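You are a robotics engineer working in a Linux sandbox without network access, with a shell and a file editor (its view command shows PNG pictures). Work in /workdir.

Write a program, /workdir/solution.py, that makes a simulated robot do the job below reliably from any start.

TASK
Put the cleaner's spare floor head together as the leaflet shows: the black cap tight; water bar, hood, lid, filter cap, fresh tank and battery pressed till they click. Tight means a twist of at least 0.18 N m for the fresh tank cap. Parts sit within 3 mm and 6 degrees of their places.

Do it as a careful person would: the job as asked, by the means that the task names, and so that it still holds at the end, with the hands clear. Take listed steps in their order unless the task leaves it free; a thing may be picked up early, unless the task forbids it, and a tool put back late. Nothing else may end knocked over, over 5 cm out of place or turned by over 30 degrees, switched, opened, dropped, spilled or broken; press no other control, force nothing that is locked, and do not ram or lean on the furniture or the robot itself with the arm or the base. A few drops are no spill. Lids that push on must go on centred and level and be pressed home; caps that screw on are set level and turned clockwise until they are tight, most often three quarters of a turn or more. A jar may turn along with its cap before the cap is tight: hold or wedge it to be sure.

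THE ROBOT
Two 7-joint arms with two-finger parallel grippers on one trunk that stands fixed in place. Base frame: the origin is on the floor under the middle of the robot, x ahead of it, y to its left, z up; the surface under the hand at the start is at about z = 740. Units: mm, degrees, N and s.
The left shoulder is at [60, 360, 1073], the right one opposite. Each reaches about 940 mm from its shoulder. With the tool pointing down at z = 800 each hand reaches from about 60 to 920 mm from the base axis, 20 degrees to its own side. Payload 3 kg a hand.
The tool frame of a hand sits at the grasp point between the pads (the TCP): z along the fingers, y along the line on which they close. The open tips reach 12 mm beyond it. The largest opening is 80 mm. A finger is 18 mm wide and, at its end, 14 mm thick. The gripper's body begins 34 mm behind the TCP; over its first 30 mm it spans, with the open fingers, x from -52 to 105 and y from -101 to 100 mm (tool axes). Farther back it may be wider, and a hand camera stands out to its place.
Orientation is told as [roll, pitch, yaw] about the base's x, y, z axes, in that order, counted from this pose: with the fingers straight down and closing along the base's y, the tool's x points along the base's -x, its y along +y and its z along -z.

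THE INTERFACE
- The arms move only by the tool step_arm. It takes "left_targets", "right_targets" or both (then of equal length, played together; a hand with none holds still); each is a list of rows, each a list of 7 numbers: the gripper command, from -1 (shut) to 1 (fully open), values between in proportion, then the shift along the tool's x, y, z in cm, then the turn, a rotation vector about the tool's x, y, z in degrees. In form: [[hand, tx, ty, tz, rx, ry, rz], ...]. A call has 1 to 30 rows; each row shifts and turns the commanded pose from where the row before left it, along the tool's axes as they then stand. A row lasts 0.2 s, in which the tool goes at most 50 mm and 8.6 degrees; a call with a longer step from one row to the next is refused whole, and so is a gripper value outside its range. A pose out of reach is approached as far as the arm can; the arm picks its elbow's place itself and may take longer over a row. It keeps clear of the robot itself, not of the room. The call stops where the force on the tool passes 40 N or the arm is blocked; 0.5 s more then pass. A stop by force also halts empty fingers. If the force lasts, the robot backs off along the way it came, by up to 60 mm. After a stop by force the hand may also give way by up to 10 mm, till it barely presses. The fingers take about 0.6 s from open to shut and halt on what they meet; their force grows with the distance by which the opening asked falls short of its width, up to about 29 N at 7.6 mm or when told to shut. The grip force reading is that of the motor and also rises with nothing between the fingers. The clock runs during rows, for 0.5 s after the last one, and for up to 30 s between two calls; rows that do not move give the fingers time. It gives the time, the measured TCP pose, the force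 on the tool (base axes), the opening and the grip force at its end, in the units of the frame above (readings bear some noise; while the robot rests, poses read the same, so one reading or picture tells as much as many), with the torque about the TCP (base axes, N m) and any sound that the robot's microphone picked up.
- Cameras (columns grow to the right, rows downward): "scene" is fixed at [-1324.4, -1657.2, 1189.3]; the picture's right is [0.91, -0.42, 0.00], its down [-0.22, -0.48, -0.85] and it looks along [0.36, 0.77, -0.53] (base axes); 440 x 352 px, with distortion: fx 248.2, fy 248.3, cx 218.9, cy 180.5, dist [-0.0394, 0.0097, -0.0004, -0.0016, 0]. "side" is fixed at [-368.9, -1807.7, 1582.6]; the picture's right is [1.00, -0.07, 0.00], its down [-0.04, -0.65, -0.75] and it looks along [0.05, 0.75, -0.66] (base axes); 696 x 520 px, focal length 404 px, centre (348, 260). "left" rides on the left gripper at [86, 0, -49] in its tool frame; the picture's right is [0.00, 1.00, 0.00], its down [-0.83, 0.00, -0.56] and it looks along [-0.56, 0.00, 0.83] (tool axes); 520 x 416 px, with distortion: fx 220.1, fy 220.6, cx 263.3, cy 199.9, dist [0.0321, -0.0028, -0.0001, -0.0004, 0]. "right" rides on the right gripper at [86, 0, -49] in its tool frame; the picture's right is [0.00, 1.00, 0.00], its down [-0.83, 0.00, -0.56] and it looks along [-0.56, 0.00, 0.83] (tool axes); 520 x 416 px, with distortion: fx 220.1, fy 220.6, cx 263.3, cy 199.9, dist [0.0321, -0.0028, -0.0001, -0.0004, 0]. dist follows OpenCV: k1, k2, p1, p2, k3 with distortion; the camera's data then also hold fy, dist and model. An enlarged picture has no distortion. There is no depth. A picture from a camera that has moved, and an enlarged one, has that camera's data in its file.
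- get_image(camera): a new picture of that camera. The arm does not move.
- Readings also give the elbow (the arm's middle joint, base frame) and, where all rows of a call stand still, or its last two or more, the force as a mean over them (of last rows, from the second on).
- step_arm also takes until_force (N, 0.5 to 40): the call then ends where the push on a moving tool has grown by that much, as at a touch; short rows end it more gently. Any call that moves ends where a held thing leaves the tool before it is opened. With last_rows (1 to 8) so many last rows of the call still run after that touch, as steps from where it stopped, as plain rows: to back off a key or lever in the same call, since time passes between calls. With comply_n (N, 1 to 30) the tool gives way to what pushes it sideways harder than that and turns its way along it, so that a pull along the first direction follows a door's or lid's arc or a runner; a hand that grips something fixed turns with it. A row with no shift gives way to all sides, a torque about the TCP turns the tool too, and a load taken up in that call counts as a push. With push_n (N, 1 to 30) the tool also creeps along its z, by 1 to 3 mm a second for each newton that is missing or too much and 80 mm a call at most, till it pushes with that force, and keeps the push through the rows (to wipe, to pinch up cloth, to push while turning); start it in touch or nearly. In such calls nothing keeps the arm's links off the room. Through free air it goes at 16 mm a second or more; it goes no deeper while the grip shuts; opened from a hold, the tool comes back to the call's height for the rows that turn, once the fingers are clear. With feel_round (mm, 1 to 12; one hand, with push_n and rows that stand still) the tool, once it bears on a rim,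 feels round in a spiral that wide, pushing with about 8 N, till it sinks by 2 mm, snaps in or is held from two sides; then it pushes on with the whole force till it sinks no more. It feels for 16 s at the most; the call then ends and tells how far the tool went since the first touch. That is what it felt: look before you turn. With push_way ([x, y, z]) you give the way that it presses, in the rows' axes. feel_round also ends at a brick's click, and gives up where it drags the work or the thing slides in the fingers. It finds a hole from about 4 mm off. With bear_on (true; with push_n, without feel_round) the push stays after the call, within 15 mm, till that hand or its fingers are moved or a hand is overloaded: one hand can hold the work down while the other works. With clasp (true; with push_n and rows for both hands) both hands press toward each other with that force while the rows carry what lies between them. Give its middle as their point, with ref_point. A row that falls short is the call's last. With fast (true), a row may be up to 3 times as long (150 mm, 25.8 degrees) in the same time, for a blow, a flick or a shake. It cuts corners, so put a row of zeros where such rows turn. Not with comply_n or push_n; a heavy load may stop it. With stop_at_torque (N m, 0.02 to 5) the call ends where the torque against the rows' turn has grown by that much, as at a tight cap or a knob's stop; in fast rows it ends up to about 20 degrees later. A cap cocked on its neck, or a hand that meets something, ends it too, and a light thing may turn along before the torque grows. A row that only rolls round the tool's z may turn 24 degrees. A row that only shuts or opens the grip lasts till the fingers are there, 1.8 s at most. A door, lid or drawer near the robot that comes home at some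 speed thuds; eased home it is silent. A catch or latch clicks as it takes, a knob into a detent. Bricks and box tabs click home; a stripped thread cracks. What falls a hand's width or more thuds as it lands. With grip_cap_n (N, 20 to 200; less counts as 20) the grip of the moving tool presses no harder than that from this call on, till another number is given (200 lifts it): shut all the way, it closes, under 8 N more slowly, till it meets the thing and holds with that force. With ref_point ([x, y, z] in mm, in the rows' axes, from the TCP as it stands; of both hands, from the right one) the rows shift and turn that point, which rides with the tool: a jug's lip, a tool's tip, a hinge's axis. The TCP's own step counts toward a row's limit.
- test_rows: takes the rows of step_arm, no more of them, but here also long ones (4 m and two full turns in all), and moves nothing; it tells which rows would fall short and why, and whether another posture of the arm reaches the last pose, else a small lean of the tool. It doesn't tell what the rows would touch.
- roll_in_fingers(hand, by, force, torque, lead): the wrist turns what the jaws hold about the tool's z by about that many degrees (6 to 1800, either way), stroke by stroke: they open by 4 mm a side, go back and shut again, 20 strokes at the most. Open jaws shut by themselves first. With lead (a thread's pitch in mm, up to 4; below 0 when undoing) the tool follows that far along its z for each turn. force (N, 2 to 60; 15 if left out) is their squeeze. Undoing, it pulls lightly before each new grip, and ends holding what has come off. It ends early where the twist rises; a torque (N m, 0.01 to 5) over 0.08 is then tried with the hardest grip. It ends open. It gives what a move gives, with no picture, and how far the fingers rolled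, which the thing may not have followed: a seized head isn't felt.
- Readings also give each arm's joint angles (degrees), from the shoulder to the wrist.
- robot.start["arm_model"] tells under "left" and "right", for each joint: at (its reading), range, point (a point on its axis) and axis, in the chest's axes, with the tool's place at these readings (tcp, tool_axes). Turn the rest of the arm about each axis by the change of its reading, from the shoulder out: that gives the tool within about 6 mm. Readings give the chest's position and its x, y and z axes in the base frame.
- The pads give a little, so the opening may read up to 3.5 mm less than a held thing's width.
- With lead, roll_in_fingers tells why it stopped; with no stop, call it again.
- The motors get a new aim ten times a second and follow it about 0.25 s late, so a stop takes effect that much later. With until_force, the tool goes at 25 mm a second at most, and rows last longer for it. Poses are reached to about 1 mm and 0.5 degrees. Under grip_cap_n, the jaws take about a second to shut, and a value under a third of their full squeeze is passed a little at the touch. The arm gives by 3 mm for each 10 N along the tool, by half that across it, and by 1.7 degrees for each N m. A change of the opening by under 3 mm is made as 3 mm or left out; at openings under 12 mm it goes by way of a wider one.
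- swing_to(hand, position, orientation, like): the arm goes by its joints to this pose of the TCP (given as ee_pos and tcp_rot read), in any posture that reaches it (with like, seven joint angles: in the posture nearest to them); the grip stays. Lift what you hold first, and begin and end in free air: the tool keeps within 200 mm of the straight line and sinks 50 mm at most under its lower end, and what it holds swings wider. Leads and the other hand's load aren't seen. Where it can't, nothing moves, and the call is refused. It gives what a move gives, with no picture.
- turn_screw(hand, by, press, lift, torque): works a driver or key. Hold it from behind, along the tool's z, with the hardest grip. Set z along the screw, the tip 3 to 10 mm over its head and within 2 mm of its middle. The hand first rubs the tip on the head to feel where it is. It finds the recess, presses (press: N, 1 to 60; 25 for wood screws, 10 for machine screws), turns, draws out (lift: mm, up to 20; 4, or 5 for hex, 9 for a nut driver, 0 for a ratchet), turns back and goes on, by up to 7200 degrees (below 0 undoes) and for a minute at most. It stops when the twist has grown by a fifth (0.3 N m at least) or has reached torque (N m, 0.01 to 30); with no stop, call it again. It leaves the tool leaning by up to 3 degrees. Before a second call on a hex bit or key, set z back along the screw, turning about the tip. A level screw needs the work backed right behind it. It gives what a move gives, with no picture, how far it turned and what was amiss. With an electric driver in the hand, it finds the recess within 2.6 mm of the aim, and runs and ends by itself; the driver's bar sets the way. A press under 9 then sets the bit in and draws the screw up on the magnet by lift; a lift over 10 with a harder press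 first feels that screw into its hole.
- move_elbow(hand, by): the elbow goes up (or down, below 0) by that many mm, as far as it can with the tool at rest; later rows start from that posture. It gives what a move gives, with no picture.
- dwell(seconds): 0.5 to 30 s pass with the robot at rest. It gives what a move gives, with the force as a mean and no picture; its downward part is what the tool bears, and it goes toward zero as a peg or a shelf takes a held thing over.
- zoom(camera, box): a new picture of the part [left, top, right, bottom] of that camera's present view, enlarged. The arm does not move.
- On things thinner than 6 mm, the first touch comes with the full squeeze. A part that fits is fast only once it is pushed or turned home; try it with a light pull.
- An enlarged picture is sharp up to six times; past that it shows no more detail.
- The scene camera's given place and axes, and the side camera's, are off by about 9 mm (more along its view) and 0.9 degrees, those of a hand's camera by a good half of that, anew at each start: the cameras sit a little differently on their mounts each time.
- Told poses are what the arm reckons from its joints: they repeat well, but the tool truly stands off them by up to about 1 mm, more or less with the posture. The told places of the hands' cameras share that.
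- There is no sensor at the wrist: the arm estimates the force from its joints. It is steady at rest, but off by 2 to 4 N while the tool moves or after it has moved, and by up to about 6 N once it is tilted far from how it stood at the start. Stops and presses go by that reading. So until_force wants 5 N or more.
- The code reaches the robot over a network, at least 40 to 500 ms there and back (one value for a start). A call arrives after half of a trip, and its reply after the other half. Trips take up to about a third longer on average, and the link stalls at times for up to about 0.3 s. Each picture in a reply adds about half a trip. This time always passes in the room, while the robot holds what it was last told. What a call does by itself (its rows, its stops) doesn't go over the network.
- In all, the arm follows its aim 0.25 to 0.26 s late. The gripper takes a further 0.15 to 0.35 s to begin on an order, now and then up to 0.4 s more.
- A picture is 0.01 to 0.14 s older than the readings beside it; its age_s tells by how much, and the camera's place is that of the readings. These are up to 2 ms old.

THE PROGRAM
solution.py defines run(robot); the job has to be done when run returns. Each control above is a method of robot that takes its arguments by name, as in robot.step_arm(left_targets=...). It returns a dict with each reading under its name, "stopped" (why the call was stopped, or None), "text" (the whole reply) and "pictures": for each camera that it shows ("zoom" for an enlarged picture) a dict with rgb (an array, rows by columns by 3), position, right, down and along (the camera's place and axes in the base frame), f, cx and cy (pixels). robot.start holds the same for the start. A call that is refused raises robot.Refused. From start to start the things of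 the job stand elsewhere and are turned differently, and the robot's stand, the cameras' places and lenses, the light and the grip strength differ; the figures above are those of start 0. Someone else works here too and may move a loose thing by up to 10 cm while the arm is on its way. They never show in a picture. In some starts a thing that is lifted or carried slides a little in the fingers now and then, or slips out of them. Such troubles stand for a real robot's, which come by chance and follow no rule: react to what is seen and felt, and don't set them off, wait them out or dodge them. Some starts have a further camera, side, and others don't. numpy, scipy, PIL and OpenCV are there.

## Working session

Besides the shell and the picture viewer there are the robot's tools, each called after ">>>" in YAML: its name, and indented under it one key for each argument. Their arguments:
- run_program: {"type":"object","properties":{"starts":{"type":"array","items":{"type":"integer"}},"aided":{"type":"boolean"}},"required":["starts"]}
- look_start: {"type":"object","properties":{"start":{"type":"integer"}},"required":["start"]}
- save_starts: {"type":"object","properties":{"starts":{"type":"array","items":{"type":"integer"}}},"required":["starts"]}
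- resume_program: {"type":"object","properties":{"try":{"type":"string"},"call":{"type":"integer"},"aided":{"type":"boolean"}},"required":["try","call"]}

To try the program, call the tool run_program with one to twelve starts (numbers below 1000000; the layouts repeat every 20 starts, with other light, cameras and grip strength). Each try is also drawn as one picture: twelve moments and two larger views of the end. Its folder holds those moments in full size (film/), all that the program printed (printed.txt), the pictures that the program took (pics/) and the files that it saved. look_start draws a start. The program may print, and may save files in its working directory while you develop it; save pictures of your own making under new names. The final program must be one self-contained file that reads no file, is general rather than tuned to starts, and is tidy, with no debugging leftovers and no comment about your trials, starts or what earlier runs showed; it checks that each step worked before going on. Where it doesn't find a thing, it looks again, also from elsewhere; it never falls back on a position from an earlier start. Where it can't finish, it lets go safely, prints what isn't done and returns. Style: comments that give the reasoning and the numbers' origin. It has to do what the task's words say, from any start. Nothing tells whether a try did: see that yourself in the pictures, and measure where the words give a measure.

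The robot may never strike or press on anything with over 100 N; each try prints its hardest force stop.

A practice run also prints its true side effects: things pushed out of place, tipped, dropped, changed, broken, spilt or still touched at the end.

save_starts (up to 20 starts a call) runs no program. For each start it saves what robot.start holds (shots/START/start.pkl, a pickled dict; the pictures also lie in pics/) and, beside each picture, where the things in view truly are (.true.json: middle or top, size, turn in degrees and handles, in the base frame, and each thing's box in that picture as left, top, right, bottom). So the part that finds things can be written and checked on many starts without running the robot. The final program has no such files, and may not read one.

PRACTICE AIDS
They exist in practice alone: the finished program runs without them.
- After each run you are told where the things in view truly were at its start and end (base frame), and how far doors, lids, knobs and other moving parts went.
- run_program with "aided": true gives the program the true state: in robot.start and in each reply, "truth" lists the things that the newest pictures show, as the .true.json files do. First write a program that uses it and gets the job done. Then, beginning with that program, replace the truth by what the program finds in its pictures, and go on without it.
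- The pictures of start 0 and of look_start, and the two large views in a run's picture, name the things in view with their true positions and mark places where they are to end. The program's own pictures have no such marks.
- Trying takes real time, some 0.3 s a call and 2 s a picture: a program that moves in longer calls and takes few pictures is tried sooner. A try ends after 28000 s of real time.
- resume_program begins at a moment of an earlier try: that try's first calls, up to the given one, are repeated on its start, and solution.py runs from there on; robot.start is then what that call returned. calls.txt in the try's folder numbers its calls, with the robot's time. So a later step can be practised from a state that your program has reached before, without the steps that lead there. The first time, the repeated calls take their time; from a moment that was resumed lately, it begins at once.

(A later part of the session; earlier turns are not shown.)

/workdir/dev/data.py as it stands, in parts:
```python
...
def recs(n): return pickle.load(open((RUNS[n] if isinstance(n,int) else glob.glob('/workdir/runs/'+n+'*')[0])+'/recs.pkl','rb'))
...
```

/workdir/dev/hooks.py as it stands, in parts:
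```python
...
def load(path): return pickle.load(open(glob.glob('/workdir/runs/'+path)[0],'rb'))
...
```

>>> run_program:
  starts: [22,24,25,33,39,31]
  aided: true

```text
start 22: the program ran to its end; ended at 183 s after 89 calls; force stops 0; side effects: none; picture: runs/025_start22/film.png
truly, at the start (base frame, mm): floor head chassis middle [476.0, 152.0, 778.0], turned 99.0 degrees; rear wheel middle [756.0, 427.0, 762.0], turned 109.0 degrees; short roller middle [379.0, 409.0, 767.0], turned -90.0 degrees; lint comb middle [519.0, 409.0, 758.0], turned -90.0 degrees; rear wheel middle [699.0, 468.0, 762.0], turned -34.0 degrees; short roller middle [456.0, 409.0, 767.0], turned -90.0 degrees; lint comb middle [561.0, 409.0, 758.0], turned -90.0 degrees; small dirty-water tank middle [607.0, -85.0, 783.0], turned -88.0 degrees; dirt basket middle [616.0, -263.0, 777.0], turned -88.0 degrees; red float middle [416.0, -157.0, 756.0], turned 87.0 degrees; foam filter middle [427.0, -84.0, 755.0], turned -88.0 degrees; inlet sieve middle [422.0, -214.0, 755.0], turned -88.0 degrees; water bar middle [354.0, -197.0, 755.0], turned -95.0 degrees; roller hood middle [502.0, 550.0, 763.0], turned 0.0 degrees; dirty tank lid middle [488.0, -268.0, 757.0], turned -88.0 degrees; filter cap middle [499.0, -83.0, 757.0], turned -88.0 degrees
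truly, at the end (base frame, mm): floor head chassis middle [476.0, 152.0, 778.0], turned 99.0 degrees; rear wheel middle [375.0, 44.0, 763.0], turned 99.0 degrees; short roller middle [379.0, 409.0, 767.0], turned -90.0 degrees; lint comb middle [519.0, 409.0, 758.0], turned -90.0 degrees; rear wheel middle [347.0, 225.0, 763.0], turned 99.0 degrees; short roller middle [566.0, 235.0, 765.0], turned -81.0 degrees; lint comb middle [561.0, 409.0, 758.0], turned -90.0 degrees; small dirty-water tank middle [607.0, -85.0, 783.0], turned -88.0 degrees; dirt basket middle [616.0, -263.0, 777.0], turned -88.0 degrees; red float middle [416.0, -157.0, 756.0], turned 87.0 degrees; foam filter middle [427.0, -84.0, 755.0], turned -88.0 degrees; inlet sieve middle [422.0, -214.0, 755.0], turned -88.0 degrees; water bar middle [354.0, -197.0, 755.0], turned -95.0 degrees; roller hood middle [502.0, 550.0, 763.0], turned 0.0 degrees; dirty tank lid middle [488.0, -268.0, 757.0], turned -88.0 degrees; filter cap middle [499.0, -83.0, 757.0], turned -88.0 degrees
TROUBLE roller the arm does not get there
TROUBLE roller the arm does not get there
TROUBLE roller the arm does not get there
TROUBLE roller the arm does not get there
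TROUBLE roller the arm does not get there
TROUBLE roller the arm does not get there
TROUBLE roller the arm does not get there
TROUBLE roller the arm does not get there
TROUBLE roller the arm does not get there
TROUBLE roller the arm does not get there
Stopped: the arm does not get there. Not fitted: roller, comb, comb, water bar, hood, dirty tank, basket, float, lid, foam filter, filter cap, fresh tank, sieve, black cap, battery.

start 24: the program ran to its end; ended at 893 s after 479 calls; force stops 0; side effects: none; picture: runs/025_start24/film.png
truly, at the start (base frame, mm): floor head chassis middle [461.0, 94.0, 778.0], turned -93.0 degrees; rear wheel middle [623.0, 427.0, 766.0], turned -90.0 degrees; short roller middle [381.0, 359.0, 767.0], turned -90.0 degrees; lint comb middle [519.0, 359.0, 758.0], turned -90.0 degrees; rear wheel middle [686.0, 429.0, 762.0], turned -49.0 degrees; short roller middle [458.0, 359.0, 767.0], turned -90.0 degrees; lint comb middle [561.0, 359.0, 758.0], turned -90.0 degrees; small dirty-water tank middle [581.0, -185.0, 783.0], turned 148.0 degrees; dirt basket middle [602.0, -303.0, 777.0], turned -90.0 degrees; red float middle [420.0, -183.0, 756.0], turned -90.0 degrees; foam filter middle [420.0, -117.0, 755.0], turned -90.0 degrees; inlet sieve middle [410.0, -247.0, 755.0], turned -90.0 degrees; water bar middle [364.0, -215.0, 757.0], turned -90.0 degrees; roller hood middle [502.0, 500.0, 763.0], turned 0.0 degrees; dirty tank lid middle [474.0, -303.0, 757.0], turned -90.0 degrees; filter cap middle [492.0, -119.0, 757.0], turned -90.0 degrees
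truly, at the end (base frame, mm): floor head chassis middle [460.0, 94.0, 778.0], turned -93.0 degrees; rear wheel middle [571.0, -4.0, 763.0], turned -93.0 degrees; short roller middle [362.0, 166.0, 765.0], turned -92.0 degrees; lint comb middle [396.0, 165.0, 776.0], turned -92.0 degrees; rear wheel middle [581.0, 181.0, 763.0], turned 88.0 degrees; short roller middle [356.0, 31.0, 765.0], turned -93.0 degrees; lint comb middle [390.0, 30.0, 776.0], turned -92.0 degrees; small dirty-water tank middle [489.0, 1.0, 801.0], turned -93.0 degrees; dirt basket middle [488.0, 1.0, 799.0], turned -93.0 degrees; red float middle [488.0, 1.0, 782.0], turned -124.0 degrees; foam filter middle [488.0, 2.0, 861.0], turned -121.0 degrees; inlet sieve middle [474.0, 185.0, 846.0], turned -64.0 degrees; water bar middle [422.0, 96.0, 776.0], turned -93.0 degrees; roller hood middle [365.0, 98.0, 799.0], turned -93.0 degrees; dirty tank lid middle [489.0, 1.0, 848.0], turned -93.0 degrees; filter cap middle [489.0, 1.0, 863.0], turned -153.0 degrees
ALL DONE 886.8 clicks 6

start 25: the program ran to its end; ended at 814 s after 462 calls; force stops 0; side effects: none; picture: runs/025_start25/film.png
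truly, at the start (base frame, mm): floor head chassis middle [515.0, 99.0, 778.0], turned -96.0 degrees; rear wheel middle [744.0, 477.0, 762.0], turned 114.0 degrees; short roller middle [431.0, 359.0, 767.0], turned -90.0 degrees; lint comb middle [554.0, 372.0, 758.0], turned 89.0 degrees; rear wheel middle [673.0, 373.0, 766.0], turned -90.0 degrees; short roller middle [508.0, 359.0, 767.0], turned -90.0 degrees; lint comb middle [611.0, 359.0, 758.0], turned -90.0 degrees; small dirty-water tank middle [671.0, -132.0, 783.0], turned -91.0 degrees; dirt basket middle [670.0, -310.0, 777.0], turned -91.0 degrees; red float middle [490.0, -187.0, 756.0], turned -91.0 degrees; foam filter middle [491.0, -121.0, 755.0], turned -91.0 degrees; inlet sieve middle [479.0, -251.0, 755.0], turned -91.0 degrees; water bar middle [434.0, -218.0, 757.0], turned -91.0 degrees; roller hood middle [552.0, 500.0, 763.0], turned 0.0 degrees; dirty tank lid middle [542.0, -308.0, 757.0], turned -91.0 degrees; filter cap middle [563.0, -124.0, 757.0], turned -91.0 degrees
truly, at the end (base frame, mm): floor head chassis middle [515.0, 100.0, 778.0], turned -95.0 degrees; rear wheel middle [622.0, -2.0, 763.0], turned 85.0 degrees; short roller middle [407.0, 42.0, 765.0], turned -95.0 degrees; lint comb middle [442.0, 38.0, 776.0], turned 85.0 degrees; rear wheel middle [639.0, 180.0, 763.0], turned 84.0 degrees; short roller middle [419.0, 177.0, 765.0], turned -95.0 degrees; lint comb middle [455.0, 174.0, 776.0], turned -95.0 degrees; small dirty-water tank middle [539.0, 6.0, 801.0], turned 85.0 degrees; dirt basket middle [539.0, 5.0, 799.0], turned -95.0 degrees; red float middle [539.0, 5.0, 782.0], turned -129.0 degrees; foam filter middle [539.0, 6.0, 862.0], turned -90.0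 degrees; inlet sieve middle [533.0, 190.0, 847.0], turned -52.0 degrees; water bar middle [477.0, 103.0, 776.0], turned -95.0 degrees; roller hood middle [420.0, 109.0, 799.0], turned -95.0 degrees; dirty tank lid middle [539.0, 6.0, 848.0], turned -95.0 degrees; filter cap middle [539.0, 6.0, 863.0], turned -111.0 degrees
TROUBLE wheel the jaws did not close on it
ALL DONE 810.1 clicks 6

start 33: the program ran to its end; ended at 511 s after 276 calls; force stops 0; side effects: none; picture: runs/025_start33/film.png
truly, at the start (base frame, mm): floor head chassis middle [445.0, -5.0, 778.0], turned -88.0 degrees; rear wheel middle [573.0, 327.0, 766.0], turned -90.0 degrees; short roller middle [331.0, 259.0, 767.0], turned -90.0 degrees; lint comb middle [469.0, 259.0, 758.0], turned -90.0 degrees; rear wheel middle [645.0, 272.0, 762.0], turned 162.0 degrees; short roller middle [408.0, 259.0, 767.0], turned -90.0 degrees; lint comb middle [511.0, 259.0, 758.0], turned -90.0 degrees; small dirty-water tank middle [550.0, -239.0, 783.0], turned -90.0 degrees; dirt basket middle [552.0, -417.0, 777.0], turned -90.0 degrees; red float middle [378.0, -311.0, 756.0], turned 107.0 degrees; foam filter middle [370.0, -231.0, 755.0], turned -90.0 degrees; inlet sieve middle [360.0, -361.0, 755.0], turned -90.0 degrees; water bar middle [314.0, -329.0, 757.0], turned -90.0 degrees; roller hood middle [452.0, 400.0, 763.0], turned 0.0 degrees; dirty tank lid middle [424.0, -417.0, 757.0], turned -90.0 degrees; filter cap middle [442.0, -233.0, 757.0], turned -90.0 degrees
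truly, at the end (base frame, mm): floor head chassis middle [445.0, -5.0, 778.0], turned -88.0 degrees; rear wheel middle [565.0, -93.0, 763.0], turned 92.0 degrees; short roller middle [341.0, 61.0, 765.0], turned -88.0 degrees; rear wheel middle [558.0, 91.0, 763.0], turned -87.0 degrees; short roller middle [346.0, -76.0, 765.0], turned -88.0 degrees; small dirty-water tank middle [481.0, -95.0, 801.0], turned -88.0 degrees; dirt basket middle [482.0, -94.0, 799.0], turned -88.0 degrees; red float middle [482.0, -94.0, 782.0], turned -180.0 degrees; foam filter middle [480.0, -95.0, 860.0], turned -88.0 degrees; inlet sieve middle [360.0, -361.0, 755.0], turned -90.0 degrees; water bar middle [407.0, -6.0, 776.0], turned -88.0 degrees; roller hood middle [351.0, -8.0, 799.0], turned -88.0 degrees; dirty tank lid middle [481.0, -95.0, 848.0], turned -88.0 degrees; filter cap middle [481.0, -95.0, 863.0], turned -102.0 degrees; small fresh-water tank middle [474.0, 89.0, 806.0], turned -88.0 degrees; fresh tank cap middle [574.0, 215.0, 758.0], turned -90.0 degrees
TROUBLE sieve the arm does not get there
TROUBLE sieve the arm does not get there
TROUBLE sieve the arm does not get there
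TROUBLE sieve the arm does not get there
TROUBLE sieve the arm does not get there
TROUBLE sieve the arm does not get there
TROUBLE sieve the arm does not get there
TROUBLE sieve the arm does not get there
TROUBLE sieve the arm does not get there
TROUBLE sieve the arm does not get there
Stopped: the arm does not get there. Not fitted: sieve, black cap, battery.

start 39: the program ran to its end; ended at 865 s after 411 calls; force stops 0; side effects: none; picture: runs/025_start39/film.png
truly, at the start (base frame, mm): floor head chassis middle [618.0, 44.0, 778.0], turned -89.0 degrees; rear wheel middle [723.0, 377.0, 766.0], turned -90.0 degrees; short roller middle [481.0, 309.0, 767.0], turned -90.0 degrees; lint comb middle [619.0, 309.0, 758.0], turned -90.0 degrees; rear wheel middle [800.0, 395.0, 762.0], turned -71.0 degrees; short roller middle [558.0, 309.0, 767.0], turned -90.0 degrees; lint comb middle [661.0, 309.0, 758.0], turned -90.0 degrees; small dirty-water tank middle [700.0, -182.0, 783.0], turned -85.0 degrees; dirt basket middle [717.0, -359.0, 777.0], turned -85.0 degrees; red float middle [525.0, -255.0, 756.0], turned -85.0 degrees; foam filter middle [520.0, -189.0, 755.0], turned -85.0 degrees; inlet sieve middle [521.0, -319.0, 755.0], turned -85.0 degrees; water bar middle [442.0, -289.0, 755.0], turned -100.0 degrees; roller hood middle [602.0, 450.0, 763.0], turned 0.0 degrees; dirty tank lid middle [589.0, -370.0, 757.0], turned -85.0 degrees; filter cap middle [592.0, -185.0, 757.0], turned -85.0 degrees
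truly, at the end (base frame, mm): floor head chassis middle [618.0, 44.0, 778.0], turned -89.0 degrees; rear wheel middle [735.0, -45.0, 763.0], turned -89.0 degrees; short roller middle [514.0, 110.0, 765.0], turned -89.0 degrees; lint comb middle [552.0, -25.0, 776.0], turned -88.0 degrees; rear wheel middle [732.0, 139.0, 763.0], turned -89.0 degrees; short roller middle [518.0, -26.0, 765.0], turned -89.0 degrees; lint comb middle [549.0, 111.0, 776.0], turned -89.0 degrees; small dirty-water tank middle [652.0, -46.0, 801.0], turned -89.0 degrees; dirt basket middle [653.0, -46.0, 799.0], turned -88.0 degrees; foam filter middle [653.0, -46.0, 860.0], turned -84.0 degrees; water bar middle [580.0, 43.0, 776.0], turned -89.0 degrees; roller hood middle [523.0, 42.0, 799.0], turned -89.0 degrees; dirty tank lid middle [652.0, -46.0, 848.0], turned -89.0 degrees; filter cap middle [652.0, -46.0, 863.0], turned -129.0 degrees; small fresh-water tank middle [647.0, 137.0, 806.0], turned -89.0 degrees; fresh tank cap middle [624.0, 136.0, 847.0], turned 58.0 degrees
TROUBLE roller it slipped from the fingers
ALL DONE 858.7 clicks 6

start 31: the program ran to its end; ended at 609 s after 275 calls; force stops 0; side effects: none; picture: runs/025_start31/film.png
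truly, at the start (base frame, mm): floor head chassis middle [447.0, 158.0, 778.0], turned 4.0 degrees; rear wheel middle [623.0, 477.0, 766.0], turned -90.0 degrees; short roller middle [381.0, 409.0, 767.0], turned -90.0 degrees; lint comb middle [519.0, 409.0, 758.0], turned -90.0 degrees; rear wheel middle [692.0, 505.0, 762.0], turned -14.0 degrees; short roller middle [458.0, 409.0, 767.0], turned -90.0 degrees; lint comb middle [561.0, 409.0, 758.0], turned -90.0 degrees; small dirty-water tank middle [591.0, -87.0, 783.0], turned -89.0 degrees; dirt basket middle [595.0, -265.0, 777.0], turned -89.0 degrees; red float middle [412.0, -147.0, 756.0], turned -89.0 degrees; foam filter middle [411.0, -81.0, 755.0], turned -89.0 degrees; inlet sieve middle [409.0, -198.0, 755.0], turned 157.0 degrees; water bar middle [356.0, -180.0, 757.0], turned -89.0 degrees; roller hood middle [502.0, 550.0, 763.0], turned 0.0 degrees; dirty tank lid middle [467.0, -267.0, 757.0], turned -89.0 degrees; filter cap middle [483.0, -82.0, 757.0], turned -89.0 degrees
truly, at the end (base frame, mm): floor head chassis middle [447.0, 158.0, 778.0], turned 4.0 degrees; rear wheel middle [531.0, 280.0, 763.0], turned -176.0 degrees; short roller middle [381.0, 409.0, 767.0], turned -90.0 degrees; lint comb middle [519.0, 409.0, 758.0], turned -90.0 degrees; rear wheel middle [347.0, 268.0, 763.0], turned 4.0 degrees; short roller middle [458.0, 409.0, 767.0], turned -90.0 degrees; lint comb middle [561.0, 409.0, 758.0], turned -90.0 degrees; small dirty-water tank middle [591.0, -87.0, 783.0], turned -89.0 degrees; dirt basket middle [595.0, -265.0, 777.0], turned -89.0 degrees; red float middle [412.0, -147.0, 756.0], turned -89.0 degrees; foam filter middle [411.0, -81.0, 755.0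], turned -89.0 degrees; inlet sieve middle [409.0, -198.0, 755.0], turned 157.0 degrees; water bar middle [356.0, -180.0, 757.0], turned -89.0 degrees; roller hood middle [502.0, 550.0, 763.0], turned 0.0 degrees; dirty tank lid middle [467.0, -267.0, 757.0], turned -89.0 degrees; filter cap middle [483.0, -82.0, 757.0], turned -89.0 degrees
TROUBLE wheel the arm does not get there
TROUBLE wheel no grip is found for it
TROUBLE wheel it is not where it was
TROUBLE wheel the jaws did not close on it
TROUBLE wheel it is not where it was
TROUBLE wheel it is not where it was
TROUBLE wheel the arm does not get there
TROUBLE wheel the arm does not get there
TROUBLE wheel the arm does not get there
TROUBLE wheel the arm does not get there
Stopped: the arm does not get there. Not fitted: wheel, roller, roller, comb, comb, water bar, hood, dirty tank, basket, float, lid, foam filter, filter cap, fresh tank, sieve, black cap, battery.
```

```bash
cd /workdir; python3 dev/summ.py 025
```

```text
025_start22 | wheel:check[-0.6, 1.0, 2.1, -0.2, 0.3, 0.0] | roller:elbow | <TROUBLE roller the arm does not get there> | roller:elbow | <TROUBLE roller the arm does not get there> | roller:elbow | <TROUBLE roller the arm does not get there> | roller:elbow | <TROUBLE roller the arm does not get there> | roller:elbow | <TROUBLE roller the arm does not get there> | roller:elbow | <TROUBLE roller the arm does not get there> | roller:elbow | <TROUBLE roller the arm does not get there> | roller:elbow | <TROUBLE roller the arm does not get there> | roller:elbow | <TROUBLE roller the arm does not get there> | roller:elbow | <TROUBLE roller the arm does not get there> | <GAVE UP the arm does not get there> | roller:elbow | []
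025_start24 | wheel:check[0.6, -1.5, 1.9, 0.3, -0.6, -0.4] | wheel:check[0.1, -1.0, 2.3, 0.4, -1.0, -0.3] | roller:elbow | roller:elbow | roller:elbow | comb:elbow | comb:elbow | comb:elbow | comb:elbow | comb:elbow | comb:elbow | comb:elbow | comb:elbow | hood:seat0.4 | float:check0.0 | sieve:elbow | sieve:short10.2 | sieve:short9.6 | sieve:felt -0.1 off [-0.3 -0.6] | cap:elbow | cap:elbow | cap:elbow | cap:#349pop | cap:elbow | cap:elbow | cap:elbow | battery:elbow | battery:elbow | battery:elbow | battery:elbow | <ALL DONE 886.8 clicks 6> | battery:elbow | [' turned 1097 [-0.26  0.11  0.07  0.45  0.65] 0.64 clicks 5']
025_start25 | wheel:again wheel 0.36 [681.4 400. | <TROUBLE wheel the jaws did not close on it> | wheel:check[-0.5, -0.6, 2.4, -0.1, -0.3, -0.1] | roller:gap 2.5 2.6 | bar:short8.6 | basket:seat0.41 | float:seat0.35 | lid:seat0.39 | foam:check[0.4, -0.2, 2.9, 0.4, -0.2, -0.1] | cap:short4.7 | <ALL DONE 810.1 clicks 6> | [' turned 1108 [-0.49  0.34  0.32  0.33  0.19  0.15  0.47  0.48] 0.5 clicks 5']
025_start31 | wheel:elbow | <TROUBLE wheel the arm does not get there> | wheel:elbow | wheel:elbow | wheel:elbow | wheel:elbow | wheel:elbow | wheel:elbow | wheel:elbow | wheel:elbow | wheel:elbow | <TROUBLE wheel no grip is found for it> | wheel:seen0.34 | wheel:again wheel 0.13 [524.6 268. | wheel:elbow | wheel:elbow | wheel:elbow | wheel:elbow | <TROUBLE wheel it is not where it was> | wheel:seen0.41 | wheel:again wheel 0.11 [358.7 247. | wheel:elbow | wheel:elbow | wheel:elbow | wheel:elbow | <TROUBLE wheel the jaws did not close on it> | wheel:seen0.25 | wheel:again wheel 0.13 [523.3 268. | wheel:elbow | wheel:elbow | wheel:elbow | wheel:elbow | wheel:elbow | <TROUBLE wheel it is not where it was> | wheel:seen0.24 | wheel:again wheel 0.13 [358.2 252. | wheel:elbow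 | wheel:elbow | wheel:elbow | wheel:elbow | <TROUBLE wheel it is not where it was> | wheel:elbow | wheel:elbow | wheel:elbow | wheel:elbow | wheel:elbow | wheel:elbow | <TROUBLE wheel the arm does not get there> | wheel:elbow | <TROUBLE wheel the arm does not get there> | wheel:elbow | wheel:elbow | wheel:elbow | wheel:elbow | wheel:elbow | wheel:elbow | <TROUBLE wheel the arm does not get there> | wheel:elbow | <TROUBLE wheel the arm does not get there> | <GAVE UP the arm does not get there> | []
025_start33 | comb:elbow | sieve:elbow | <TROUBLE sieve the arm does not get there> | sieve:elbow | <TROUBLE sieve the arm does not get there> | sieve:elbow | <TROUBLE sieve the arm does not get there> | sieve:elbow | <TROUBLE sieve the arm does not get there> | sieve:elbow | <TROUBLE sieve the arm does not get there> | sieve:elbow | <TROUBLE sieve the arm does not get there> | sieve:elbow | <TROUBLE sieve the arm does not get there> | sieve:elbow | <TROUBLE sieve the arm does not get there> | sieve:elbow | <TROUBLE sieve the arm does not get there> | sieve:elbow | <TROUBLE sieve the arm does not get there> | <GAVE UP the arm does not get there> | sieve:elbow | []
025_start39 | roller:#59LEFT | <TROUBLE roller it slipped from the fingers> | roller:again roller 0.47 [481.  308 | bar:short7.7 | float:seat0.41 | sieve:short8.6 | sieve:short8.9 | sieve:felt 0.1 off [-0.3 -0.5] | <ALL DONE 858.7 clicks 6> | [' turned 1091 [-0.24  0.48  0.43] 0.45 clicks 5']
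```

```bash
cd /workdir; grep -B12 -m1 -A8 "TROUBLE" runs/025_start22/moves.txt | cut -c1-330; echo; grep -B7 -m1 -A3 "TROUBLE" runs/025_start33/moves.txt | cut -c1-300; echo; grep -B6 -m1 -A3 "TROUBLE" runs/025_start31/moves.txt | cut -c1-300; python3 - <<'E'
import pickle
for run in ('025_start22','025_start33','025_start31','025_start24'):
    R=pickle.load(open(f'runs/{run}/recs.pkl','rb'))
    print(run)
    for r in R:
        if 'q' in r and abs(r['q'][2])>48 and r['call']<130+150*(run[-2:]=='33'): print('  ',r['call'],r['hand'],r['pos'],r['rot'],[round(x) for x in r['q']])
E
```

```text
 seat [-0.7  0.6 -0. ] 0.62
   #62 139s step l [566.6, 235.6, 808.8] [-0.1, -0.4, -81.1] F[1.2, -2.0, -0.5] T[-0.04, 0.14, 0.1] w44.8 g35.9   
   #63 140s step l [566.8, 235.2, 790.9] [-0.1, -0.4, -81.1] F[0.6, -1.7, -0.2] T[-0.11, -0.18, 0.0] w44.8 g36.0 {'until_force': 8}  
 short 0.2 off [ 0.1 -0.1] drop 17.0
   #64 142s step l [566.7, 235.2, 790.9] [-0.1, -0.4, -81.1] F[0.7, -1.7, 0.6] T[-0.11, -0.17, 0.0] w52.8 g0.0   
   #65 144s step l [566.2, 235.0, 836.2] [-0.1, -0.4, -81.1] F[-0.6, 0.5, -0.9] T[-0.38, -0.25, -0.08] w52.8 g0.1   
   #66 147s step l [565.9, 234.8, 864.4] [0.1, 0.1, 8.9] F[1.7, -0.7, 0.4] T[-0.17, -0.15, -0.25] w80.0 g0.0   
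 check [-0.2  0.1 -0.3 -0.3  0.5 -0.4] 0.62 0.62 free [-0.6  0.8  0.7 -0.3 -1.7  1.3] 0.59
[step 3 at call 67, 171 s]
roller left cost 6.9 pick [378.  410.5 775.3 -12.   11.9  89.7] place [586.9  99.2 790.4  10.6  12.3 -80.9] room 10 4.0
   #68 153s step l [310.6, 288.6, 865.0] [0.1, -0.1, 73.6] F[0.8, -2.7, -0.2] T[0.21, -0.18, 0.05] w80.0 g0.0   left hand out of reach, approached as far as the arm can: row 9 (row 9: joint 4 at its end (1 is at the shoulder); short by 9.0 mm and 2.0 degrees) 
   #69 154s move l [310.3, 288.7, 864.9] [0.2, 0.0, 73.5] F[1.1, -2.8, 0.2] T[-0.04, -0.11, -0.06] w80.0 g0.1 {'by': 300}  left hand out of reach, approached as far as the arm can: row 1 
TROUBLE roller the arm does not get there
roller left cost 6.9 pick [378.  410.5 775.3 -12.   11.9  89.7] place [586.9  99.2 790.4  10.6  12.3 -80.9] room 10 4.0
   #70 156s step l [309.2, 289.1, 864.7] [0.2, 0.0, 74.0] F[0.9, -2.3, -0.8] T[0.04, -0.01, -0.13] w80.0 g0.1   left hand out of reach, approached as far as the arm can: row 1 (row 1: joint 4 at its end (1 is at the shoulder); short by 27.0 mm and 6.0 degrees) 
   #71 157s move l [309.3, 289.2, 864.6] [0.2, 0.0, 74.0] F[1.3, -1.7, -0.2] T[-0.02, -0.07, 0.1] w80.0 g0.0 {'by': 300}  left hand out of reach, approached as far as the arm can: row 1 
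TROUBLE roller the arm does not get there
roller left cost 6.9 pick [378.  410.5 775.3 -12.   11.9  89.7] place [586.9  99.2 790.4  10.6  12.3 -80.9] room 10 4.0
   #72 158s step l [309.2, 289.1, 864.7] [0.2, 0.0, 74.5] F[1.2, -1.1, 0.8] T[-0.13, -0.02, -0.21] w80.0 g0.1   left hand out of reach, approached as far as the arm can: row 1 (row 1: joint 4 at its end (1 is at the shoulder); short by 28.0 mm and 7.0 degrees) 
   #73 159s move l [309.4, 289.2, 864.6] [0.2, 0.0, 74.5] F[0.5, -1.0, 0.4] T[-0.24, -0.11, -0.07] w80.0 g0.1 {'by': 300}  left hand out of reach, approached as far as the arm can: row 1 
TROUBLE roller the arm does not get there

 pushed 0.3 True
   #252 473s step r [474.5, 88.4, 826.0] [-0.1, -0.1, 1.8] F[-0.8, 0.4, 0.3] T[0.03, -0.21, -0.05] w58.6 g0.1   
   #253 475s step r [474.0, 88.0, 865.8] [0.0, -0.1, 1.8] F[1.2, 0.7, -0.3] T[-0.1, 0.05, -0.15] w58.6 g0.1   
[step 15 at call 253, 561 s]
sieve right cost 6.6 pick [ 360.8 -361.5  766.3   -7.7   13.4   59.2] place [450.2  88.1 862.8 -21.6   2.7 165.6] room 8.5 3.2
   #254 480s step r [215.0, -148.6, 880.6] [-0.1, -0.2, 32.4] F[0.6, 0.1, -0.4] T[-0.01, -0.25, -0.07] w79.5 g0.1   right hand out of reach, approached as far as the arm can: row 12 (row 12: joint 4 at its end (1 is at the shoulder); short by 32.0 mm and 3.0 degrees) 
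   #255 480s move r [214.7, -148.3, 880.8] [-0.1, -0.1, 32.4] F[0.4, 0.2, -0.3] T[-0.02, -0.26, -0.09] w79.5 g0.1 {'by': 300}  right hand out of reach, approached as far as the arm can: row 1 
TROUBLE sieve the arm does not get there
sieve right cost 6.6 pick [ 360.8 -361.5  766.3   -7.7   13.4   59.2] place [450.2  88.1 862.8 -21.6   2.7 165.6] room 8.5 3.2
   #256 482s step r [213.5, -149.8, 880.2] [-0.1, -0.2, 32.4] F[0.9, 0.1, 0.0] T[-0.12, -0.12, -0.13] w79.5 g0.1   right hand out of reach, approached as far as the arm can: row 1 (row 1: joint 4 at its end (1 is at the shoulder); short by 33.0 mm and 3.0 degrees) 
   #257 483s move r [213.5, -149.7, 880.2] [-0.1, -0.1, 32.4] F[1.0, 0.2, 0.0] T[-0.12, -0.12, -0.14] w79.5 g0.2 {'by': 300}  right hand out of reach, approached as far as the arm can: row 1 

   #49 108s step l [348.6, 261.3, 795.8] [-0.2, 15.2, -86.4] F[1.4, -0.9, -1.0] T[0.28, -0.03, 0.04] w15.2 g29.6 {'until_force': 8}  
 short -0.1 off [-0.6  0. ] drop 13.0
   #50 110s step l [348.7, 261.4, 795.7] [0.3, 14.9, -86.2] F[1.8, -1.1, -0.8] T[0.3, -0.03, 0.0] w23.0 g0.1   
   #51 112s step l [348.8, 261.5, 841.1] [0.2, 14.9, -86.2] F[1.2, -0.3, -0.4] T[0.2, -0.12, -0.16] w23.0 g0.1   
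   #52 116s step l [289.4, 280.5, 856.8] [0.3, 12.9, -86.4] F[0.4, -0.3, 0.1] T[0.23, -0.15, -0.17] w80.0 g0.2   left hand out of reach, approached as far as the arm can: row 3 (row 3: joint 4 at its end (1 is at the shoulder); short by 6.0 mm and 0.0 degrees) 
   #53 117s move l [289.4, 280.7, 856.7] [0.1, 12.9, -86.4] F[1.0, -0.4, -0.4] T[0.27, -0.13, -0.15] w80.0 g0.1 {'by': 300}  left hand out of reach, approached as far as the arm can: row 1 
TROUBLE wheel the arm does not get there
   #54 121s step l [539.2, 101.3, 1030.1] [0.2, 24.2, 0.1] F[0.9, -0.3, -0.8] T[0.11, 0.04, -0.08] w80.0 g0.1   
   #55 124s move l [539.4, 101.6, 1030.0] [-0.2, 24.1, 0.0] F[1.4, 0.3, -1.2] T[0.22, 0.1, -0.02] w80.0 g0.0 {'by': 300}  left hand out of reach, approached as far as the arm can: row 1 
   #57 126s step l [692.5, 122.3, 1030.3] [-0.2, 24.1, -0.1] F[0.3, 0.5, 0.7] T[0.14, 0.02, -0.06] w80.0 g0.1   
025_start22
025_start33
   85 left [467.2, 259.0, 851.9] [0.3, 0.1, 0.2] [-45, 9, 56, 152, -19, 24, 28]
025_start31
   56 left [539.4, 101.6, 1030.0] [-0.2, 24.1, 0.0] [-114, -21, 133, 102, 22, 88, 12]
   59 left [692.8, 122.9, 1029.5] [-0.2, 24.1, 0.0] [-152, -46, 161, 55, 19, 104, 13]
   62 left [719.3, 446.6, 1028.0] [-0.2, 24.1, -0.1] [-162, -51, 133, 57, 27, 106, -21]
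   65 left [539.3, 450.0, 1030.7] [-0.2, 24.1, -0.1] [-127, -15, 114, 114, 7, 84, -18]
   75 left [498.6, 149.3, 1030.1] [-0.1, 23.9, -0.1] [-113, -7, 134, 116, 13, 82, 15]
   78 left [708.5, 149.4, 1029.9] [0.1, 23.9, -0.1] [-155, -49, 162, 50, 18, 106, 11]
   81 left [708.0, 500.3, 1029.8] [0.0, 24.0, 0.0] [-163, -52, 128, 59, 28, 106, -27]
   84 left [498.3, 500.2, 1030.2] [0.0, 23.9, 0.0] [-114, -11, 96, 120, 3, 81, -21]
   101 left [499.2, 150.3, 1029.8] [-0.3, 24.1, 0.0] [-102, -10, 122, 116, 16, 83, 13]
   104 left [708.7, 150.0, 1029.8] [-0.1, 24.0, -0.1] [-143, -56, 133, 48, 39, 112, 4]
   107 left [708.6, 500.0, 1030.8] [-0.1, 24.0, -0.1] [-162, -53, 126, 58, 30, 106, -27]
   110 left [498.2, 500.0, 1030.6] [-0.1, 24.0, -0.1] [-114, -12, 95, 120, 3, 81, -22]
025_start24
   67 left [355.9, 31.0, 862.9] [-0.2, -0.1, 177.2] [-18, 14, 63, 147, -26, 29, -116]
   77 left [363.1, 165.6, 822.9] [-0.1, 14.9, -92.6] [-84, -10, 123, 158, -9, 26, -46]
   84 left [362.3, 167.4, 862.8] [0.3, -0.1, -3.0] [-92, 10, 118, 163, -24, 24, 46]
   87 left [560.5, 360.9, 852.0] [-0.1, 0.1, -0.1] [-148, -17, 150, 137, 17, 30, -13]
   95 left [390.5, 30.3, 819.0] [0.0, 0.1, -92.9] [-108, -18, 156, 143, 19, 22, -61]
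   102 left [390.8, 29.5, 865.8] [0.2, -0.1, -2.7] [-80, -14, 128, 143, 22, 30, 26]
   105 left [517.3, 360.8, 852.3] [-0.1, -0.1, -0.6] [-129, -14, 133, 145, 23, 27, -17]
   113 left [396.6, 166.1, 820.1] [0.3, 0.0, -92.8] [-92, -13, 129, 156, 33, 18, -86]
   120 left [397.2, 166.6, 864.6] [0.0, -0.2, -2.8] [-48, -10, 83, 158, 23, 25, 11]
```

```bash
cd /workdir; wc -l src/*; cat src/4_arm.py
```

```text
   83 src/1_geometry.py
  224 src/2_shapes.py
  427 src/3_vision.py
  191 src/4_arm.py
  161 src/5_parts.py
  712 src/6_job.py
 1798 total
# -------------------------------------------------------------------------------------------------- arms

STILL = [0] * 6
GIVE_ALONG, GIVE_ACROSS = .3, .15       # mm that the arm gives for each N, from the task


class Trouble(Exception):
    """Something went otherwise than planned. The step is planned anew from what is known now."""


class Dropped(Trouble):
    """The fingers are empty, though they were not opened."""


class Unfinished(Exception):
    """The job cannot be taken further."""


class Rig:
    """The robot, its newest readings, and a count of the catches that are heard to take or to let go."""

    def __init__(self, robot):
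        self.robot, self.now, self.clicks = robot, dict(robot.start), 0

    def call(self, control, **arguments):
        reply = getattr(self.robot, control)(**arguments)
        self.now.update(reply)
        heard = str(reply.get('heard', ''))
        self.clicks += len(re.findall('snap|click', heard)) - len(re.findall('pop', heard))
        return reply


class Arm:
    def __init__(self, rig, name):
        self.rig, self.name = rig, name
        model = rig.now['arm_model'][name]
        chest = pose(rig.now['chest position'], np.transpose(rig.now['chest axes']))
        self.home, self.limits = np.array(model['at']), np.array(model['range'])
        self.pivots, self.axes = apply(chest, model['point']), unit(np.array(model['axis']) @ chest[:3, :3].T)
        self.home_tool = chest @ pose(model['tcp'], Rotation.from_matrix(np.transpose(model['tool_axes'])).as_matrix())
        self.shoulder, self.roll_sign = self.pivots[0], np.sign(self.axes[6] @ self.home_tool[:3, 2])
        self.lens, self.mount, self.cast = View(rig.now['pictures'][name]), MOUNT, None
        self.aim, self.opening, self.load = self.pose, 80.0, None

    def read(self, what):
        return np.array(self.rig.now[f'{self.name}_{what}'])

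    @property
    def pose(self):
        return pose(self.read('ee_pos'), turn('xyz', self.read('tcp_rot')) @ DOWN)

    def forward(self, joints):
        """The tool's pose at these joint angles, and each joint's pivot and axis."""
        rotation, offset, pivots, axes = LEVEL, np.zeros(3), [], []
        for pivot, axis, change in zip(self.pivots, self.axes, joints - self.home):
            pivots.append(rotation @ pivot + offset)
            axes.append(rotation @ axis)
            rotation = rotation @ spin(axis * change)
            offset = pivots[-1] - rotation @ pivot
        return pose(offset, rotation) @ self.home_tool, np.array(pivots), np.array(axes)

    def solve(self, tool, joints=None):
        """Joint angles for a pose, elbow up and 5 degrees inside the limits, or None. The robot picks its
        own; these tell what is in reach, and which way round the wrist has to roll."""
        if joints is None:
            joints = self.home.copy()
            wanted, given = ((x[:2, 3] - self.shoulder[:2]) @ [1, 1j] for x in (tool, self.home_tool))
            joints[0] += np.angle(wanted / given, deg=True) * self.axes[0, 2]
            x = self.forward(joints)[0][:3, :3].T @ tool[:3, 0]
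            joints[6] += np.degrees(np.arctan2(x[1], x[0])) * self.roll_sign
        joints, (low, high) = np.array(joints, float), self.limits.T + [[5], [-5]]
        ease = np.array([1, 1, .4, 1, .7, 1, 1])        # the joints that swing the elbow are spared
        for _ in range(30):
            now, pivots, axes = self.forward(joints)
            error = np.r_[tool[:3, 3] - now[:3, 3], 3 * rotvec(tool[:3, :3] @ now[:3, :3].T)]
            if abs(error).max() < .5:
                joints[6] = (joints[6] - low[6]) % 360 + low[6]
                return joints if joints[6] < high[6] else None
            slopes = np.r_[np.radians(np.cross(axes, now[:3, 3] - pivots)).T, 3 * axes.T] * ease
            step = ease * (slopes.T @ np.linalg.solve(slopes @ slopes.T + .05 * np.eye(6), error))
            joints += step * min(1, 20 / abs(step).max())
            joints[:6] = np.clip(joints[:6], low[:6], high[:6])
        return None

    def send(self, rows, **options):
        """Run rows of (shift in mm, turn). Gives the reason if they were stopped."""
        stopped = None
        for first in range(0, len(rows), 30):
            batch = np.array(rows[first:first + 30], float)
            targets = [[self.opening / 40 - 1, *row] for row in (batch / [10, 10, 10, 1, 1, 1]).tolist()]
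            stopped = self.rig.call('step_arm', **{self.name + '_targets': targets}, **options)['stopped']
            for row in batch:
                self.aim = self.aim @ nudge(row)
            self.follow_aim(stopped, options)
            if stopped:
                break
        # Empty jaws run shut, unless they were asked only to nip something soft.
        if self.load and (self.read('grip_width') < 3 or self.read('finger_force') < 1):
            raise Dropped('it slipped from the fingers')
        return stopped

    def follow_aim(self, stopped, options):
        """Rows count from the commanded pose, which is not told. The measured one scatters about it by
        half a mm, so it is reckoned from the rows and only drawn towards the readings."""
        miss = inv(self.aim) @ self.pose
        if 'push_n' in options and not stopped:
            self.aim = self.pose if 'feel_round' in options else self.aim
            self.aim[2, 3] = self.pose[2, 3] - GIVE_ALONG * self.read('force')[2]
        elif stopped or distance(self.aim, self.pose) > 2 or angle(self.aim, self.pose) > 1.5:
            self.aim = self.pose
        else:
            self.aim = self.aim @ nudge(.3 * np.r_[miss[:3, 3], rotvec(miss[:3, :3])])

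    def go(self, *goals, step=35, **options):
        """Straight from pose to pose, in rows of at most step mm and 8.3 degrees (8.6 are allowed)."""
        start, joints, rows = self.aim, self.read('joint angles'), []
        for goal in goals:
            way, roll = goal[:3, 3] - start[:3, 3], 0
            if angle(start, goal) > 20 or norm(way[:2]) > 100:
                # The wrist has less than a full turn, so the shorter way round is not always open.
                there = self.solve(goal)
                if there is not None:
                    roll, joints = (there[6] - joints[6]) * self.roll_sign, there
            rest = rotvec(start[:3, :3].T @ goal[:3, :3] @ turn('z', -roll))
            least = int(max(norm(way) / step, norm(rest + [0, 0, roll]) / 7.5)) + 1
            for count in range(least, least + 100):
                axes = [start[:3, :3] @ spin(rest * t) @ spin([0, 0, roll * t]) for t in np.linspace(0, 1, count + 1)]
                turns = [rotvec(a.T @ b) for a, b in zip(axes, axes[1:])]
                if norm(turns, axis=1).max() < 8.3:
                    break
            rows += [[*(a.T @ way / count), *by] for a, by in zip(axes, turns)]
            start = goal
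        return self.send(rows, **options)

    def settle(self, goal):
        """Go to a pose and make good what is missed sideways. Steps under half a mm are lost in the joints."""
        self.go(goal, goal)
        for _ in range(3):
            if norm((goal - self.pose)[:2, 3]) > .6:
                self.aim[:2, 3] = self.pose[:2, 3]
                self.go(goal, goal)

    def lower(self, goal):
        """Go to a pose below, or until something is touched. Gives the height that is left.
        8 N is safely more than the force reading errs by."""
        self.go(goal, step=5, until_force=8)
        return self.pose[2, 3] - goal[2, 3]

    def rise(self, height):
        self.go(lifted(self.aim, height), step=10)

    def grip(self, opening):
        self.opening = float(np.clip(opening, 0, 80))
        self.send([STILL] * 3)

    def look(self, points=None):
        """A picture from the hand's camera, enlarged about the points if that gains anything."""
        size, place, window = self.lens.size, self.pose @ self.mount, None
        if points is not None:
            self.lens.pose = place
            pixels = np.clip(self.lens.project(points), 0, size)
            share = max(((np.ptp(pixels, axis=0) + 20) / size).max(), .2)
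            if share < .85:
                corner = np.clip((pixels.min(0) + pixels.max(0) - share * size) / 2, 0, size - share * size)
                window = [*corner, *(corner + share * size)]
        view = View(self.picture(window), place, self.cast)
        # The fingers and the near face of the body hide what is behind them.
        for bounds in hand_boxes(self.read('grip_width'))[:9] + [-1, 1]:
            view.blank(apply(self.pose, np.clip(corners(bounds), [-99, -75, -45], [99, 75, 99])))
        if self.cast is None:
            self.cast = view.cast = view.colour_cast()
        return view

    def picture(self, window=None):
        if window is None:
            return self.rig.call('get_image', camera=self.name)['pictures'][self.name]
        return self.rig.call('zoom', camera=self.name, box=[round(x) for x in window])['pictures']['zoom']

    def calibrate(self):
        """Find the camera's place from the fingers, nearly shut and wide open, in the picture's lower half."""
        shots, (width, height) = [], self.lens.size
        for opening, lefts in ((20, [.26]), (80, [0, .52])):
            self.grip(opening)
            for left in lefts:
                window = [left * width, .52 * height, (left + .48) * width, height]
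                shots.append((View(self.picture(window)), self.read('grip_width')))
        self.mount, met = find_mount(shots)
        say('mount', self.name, show(inv(MOUNT) @ self.mount), round(met, 2))  #DEV
        return met > .6
```

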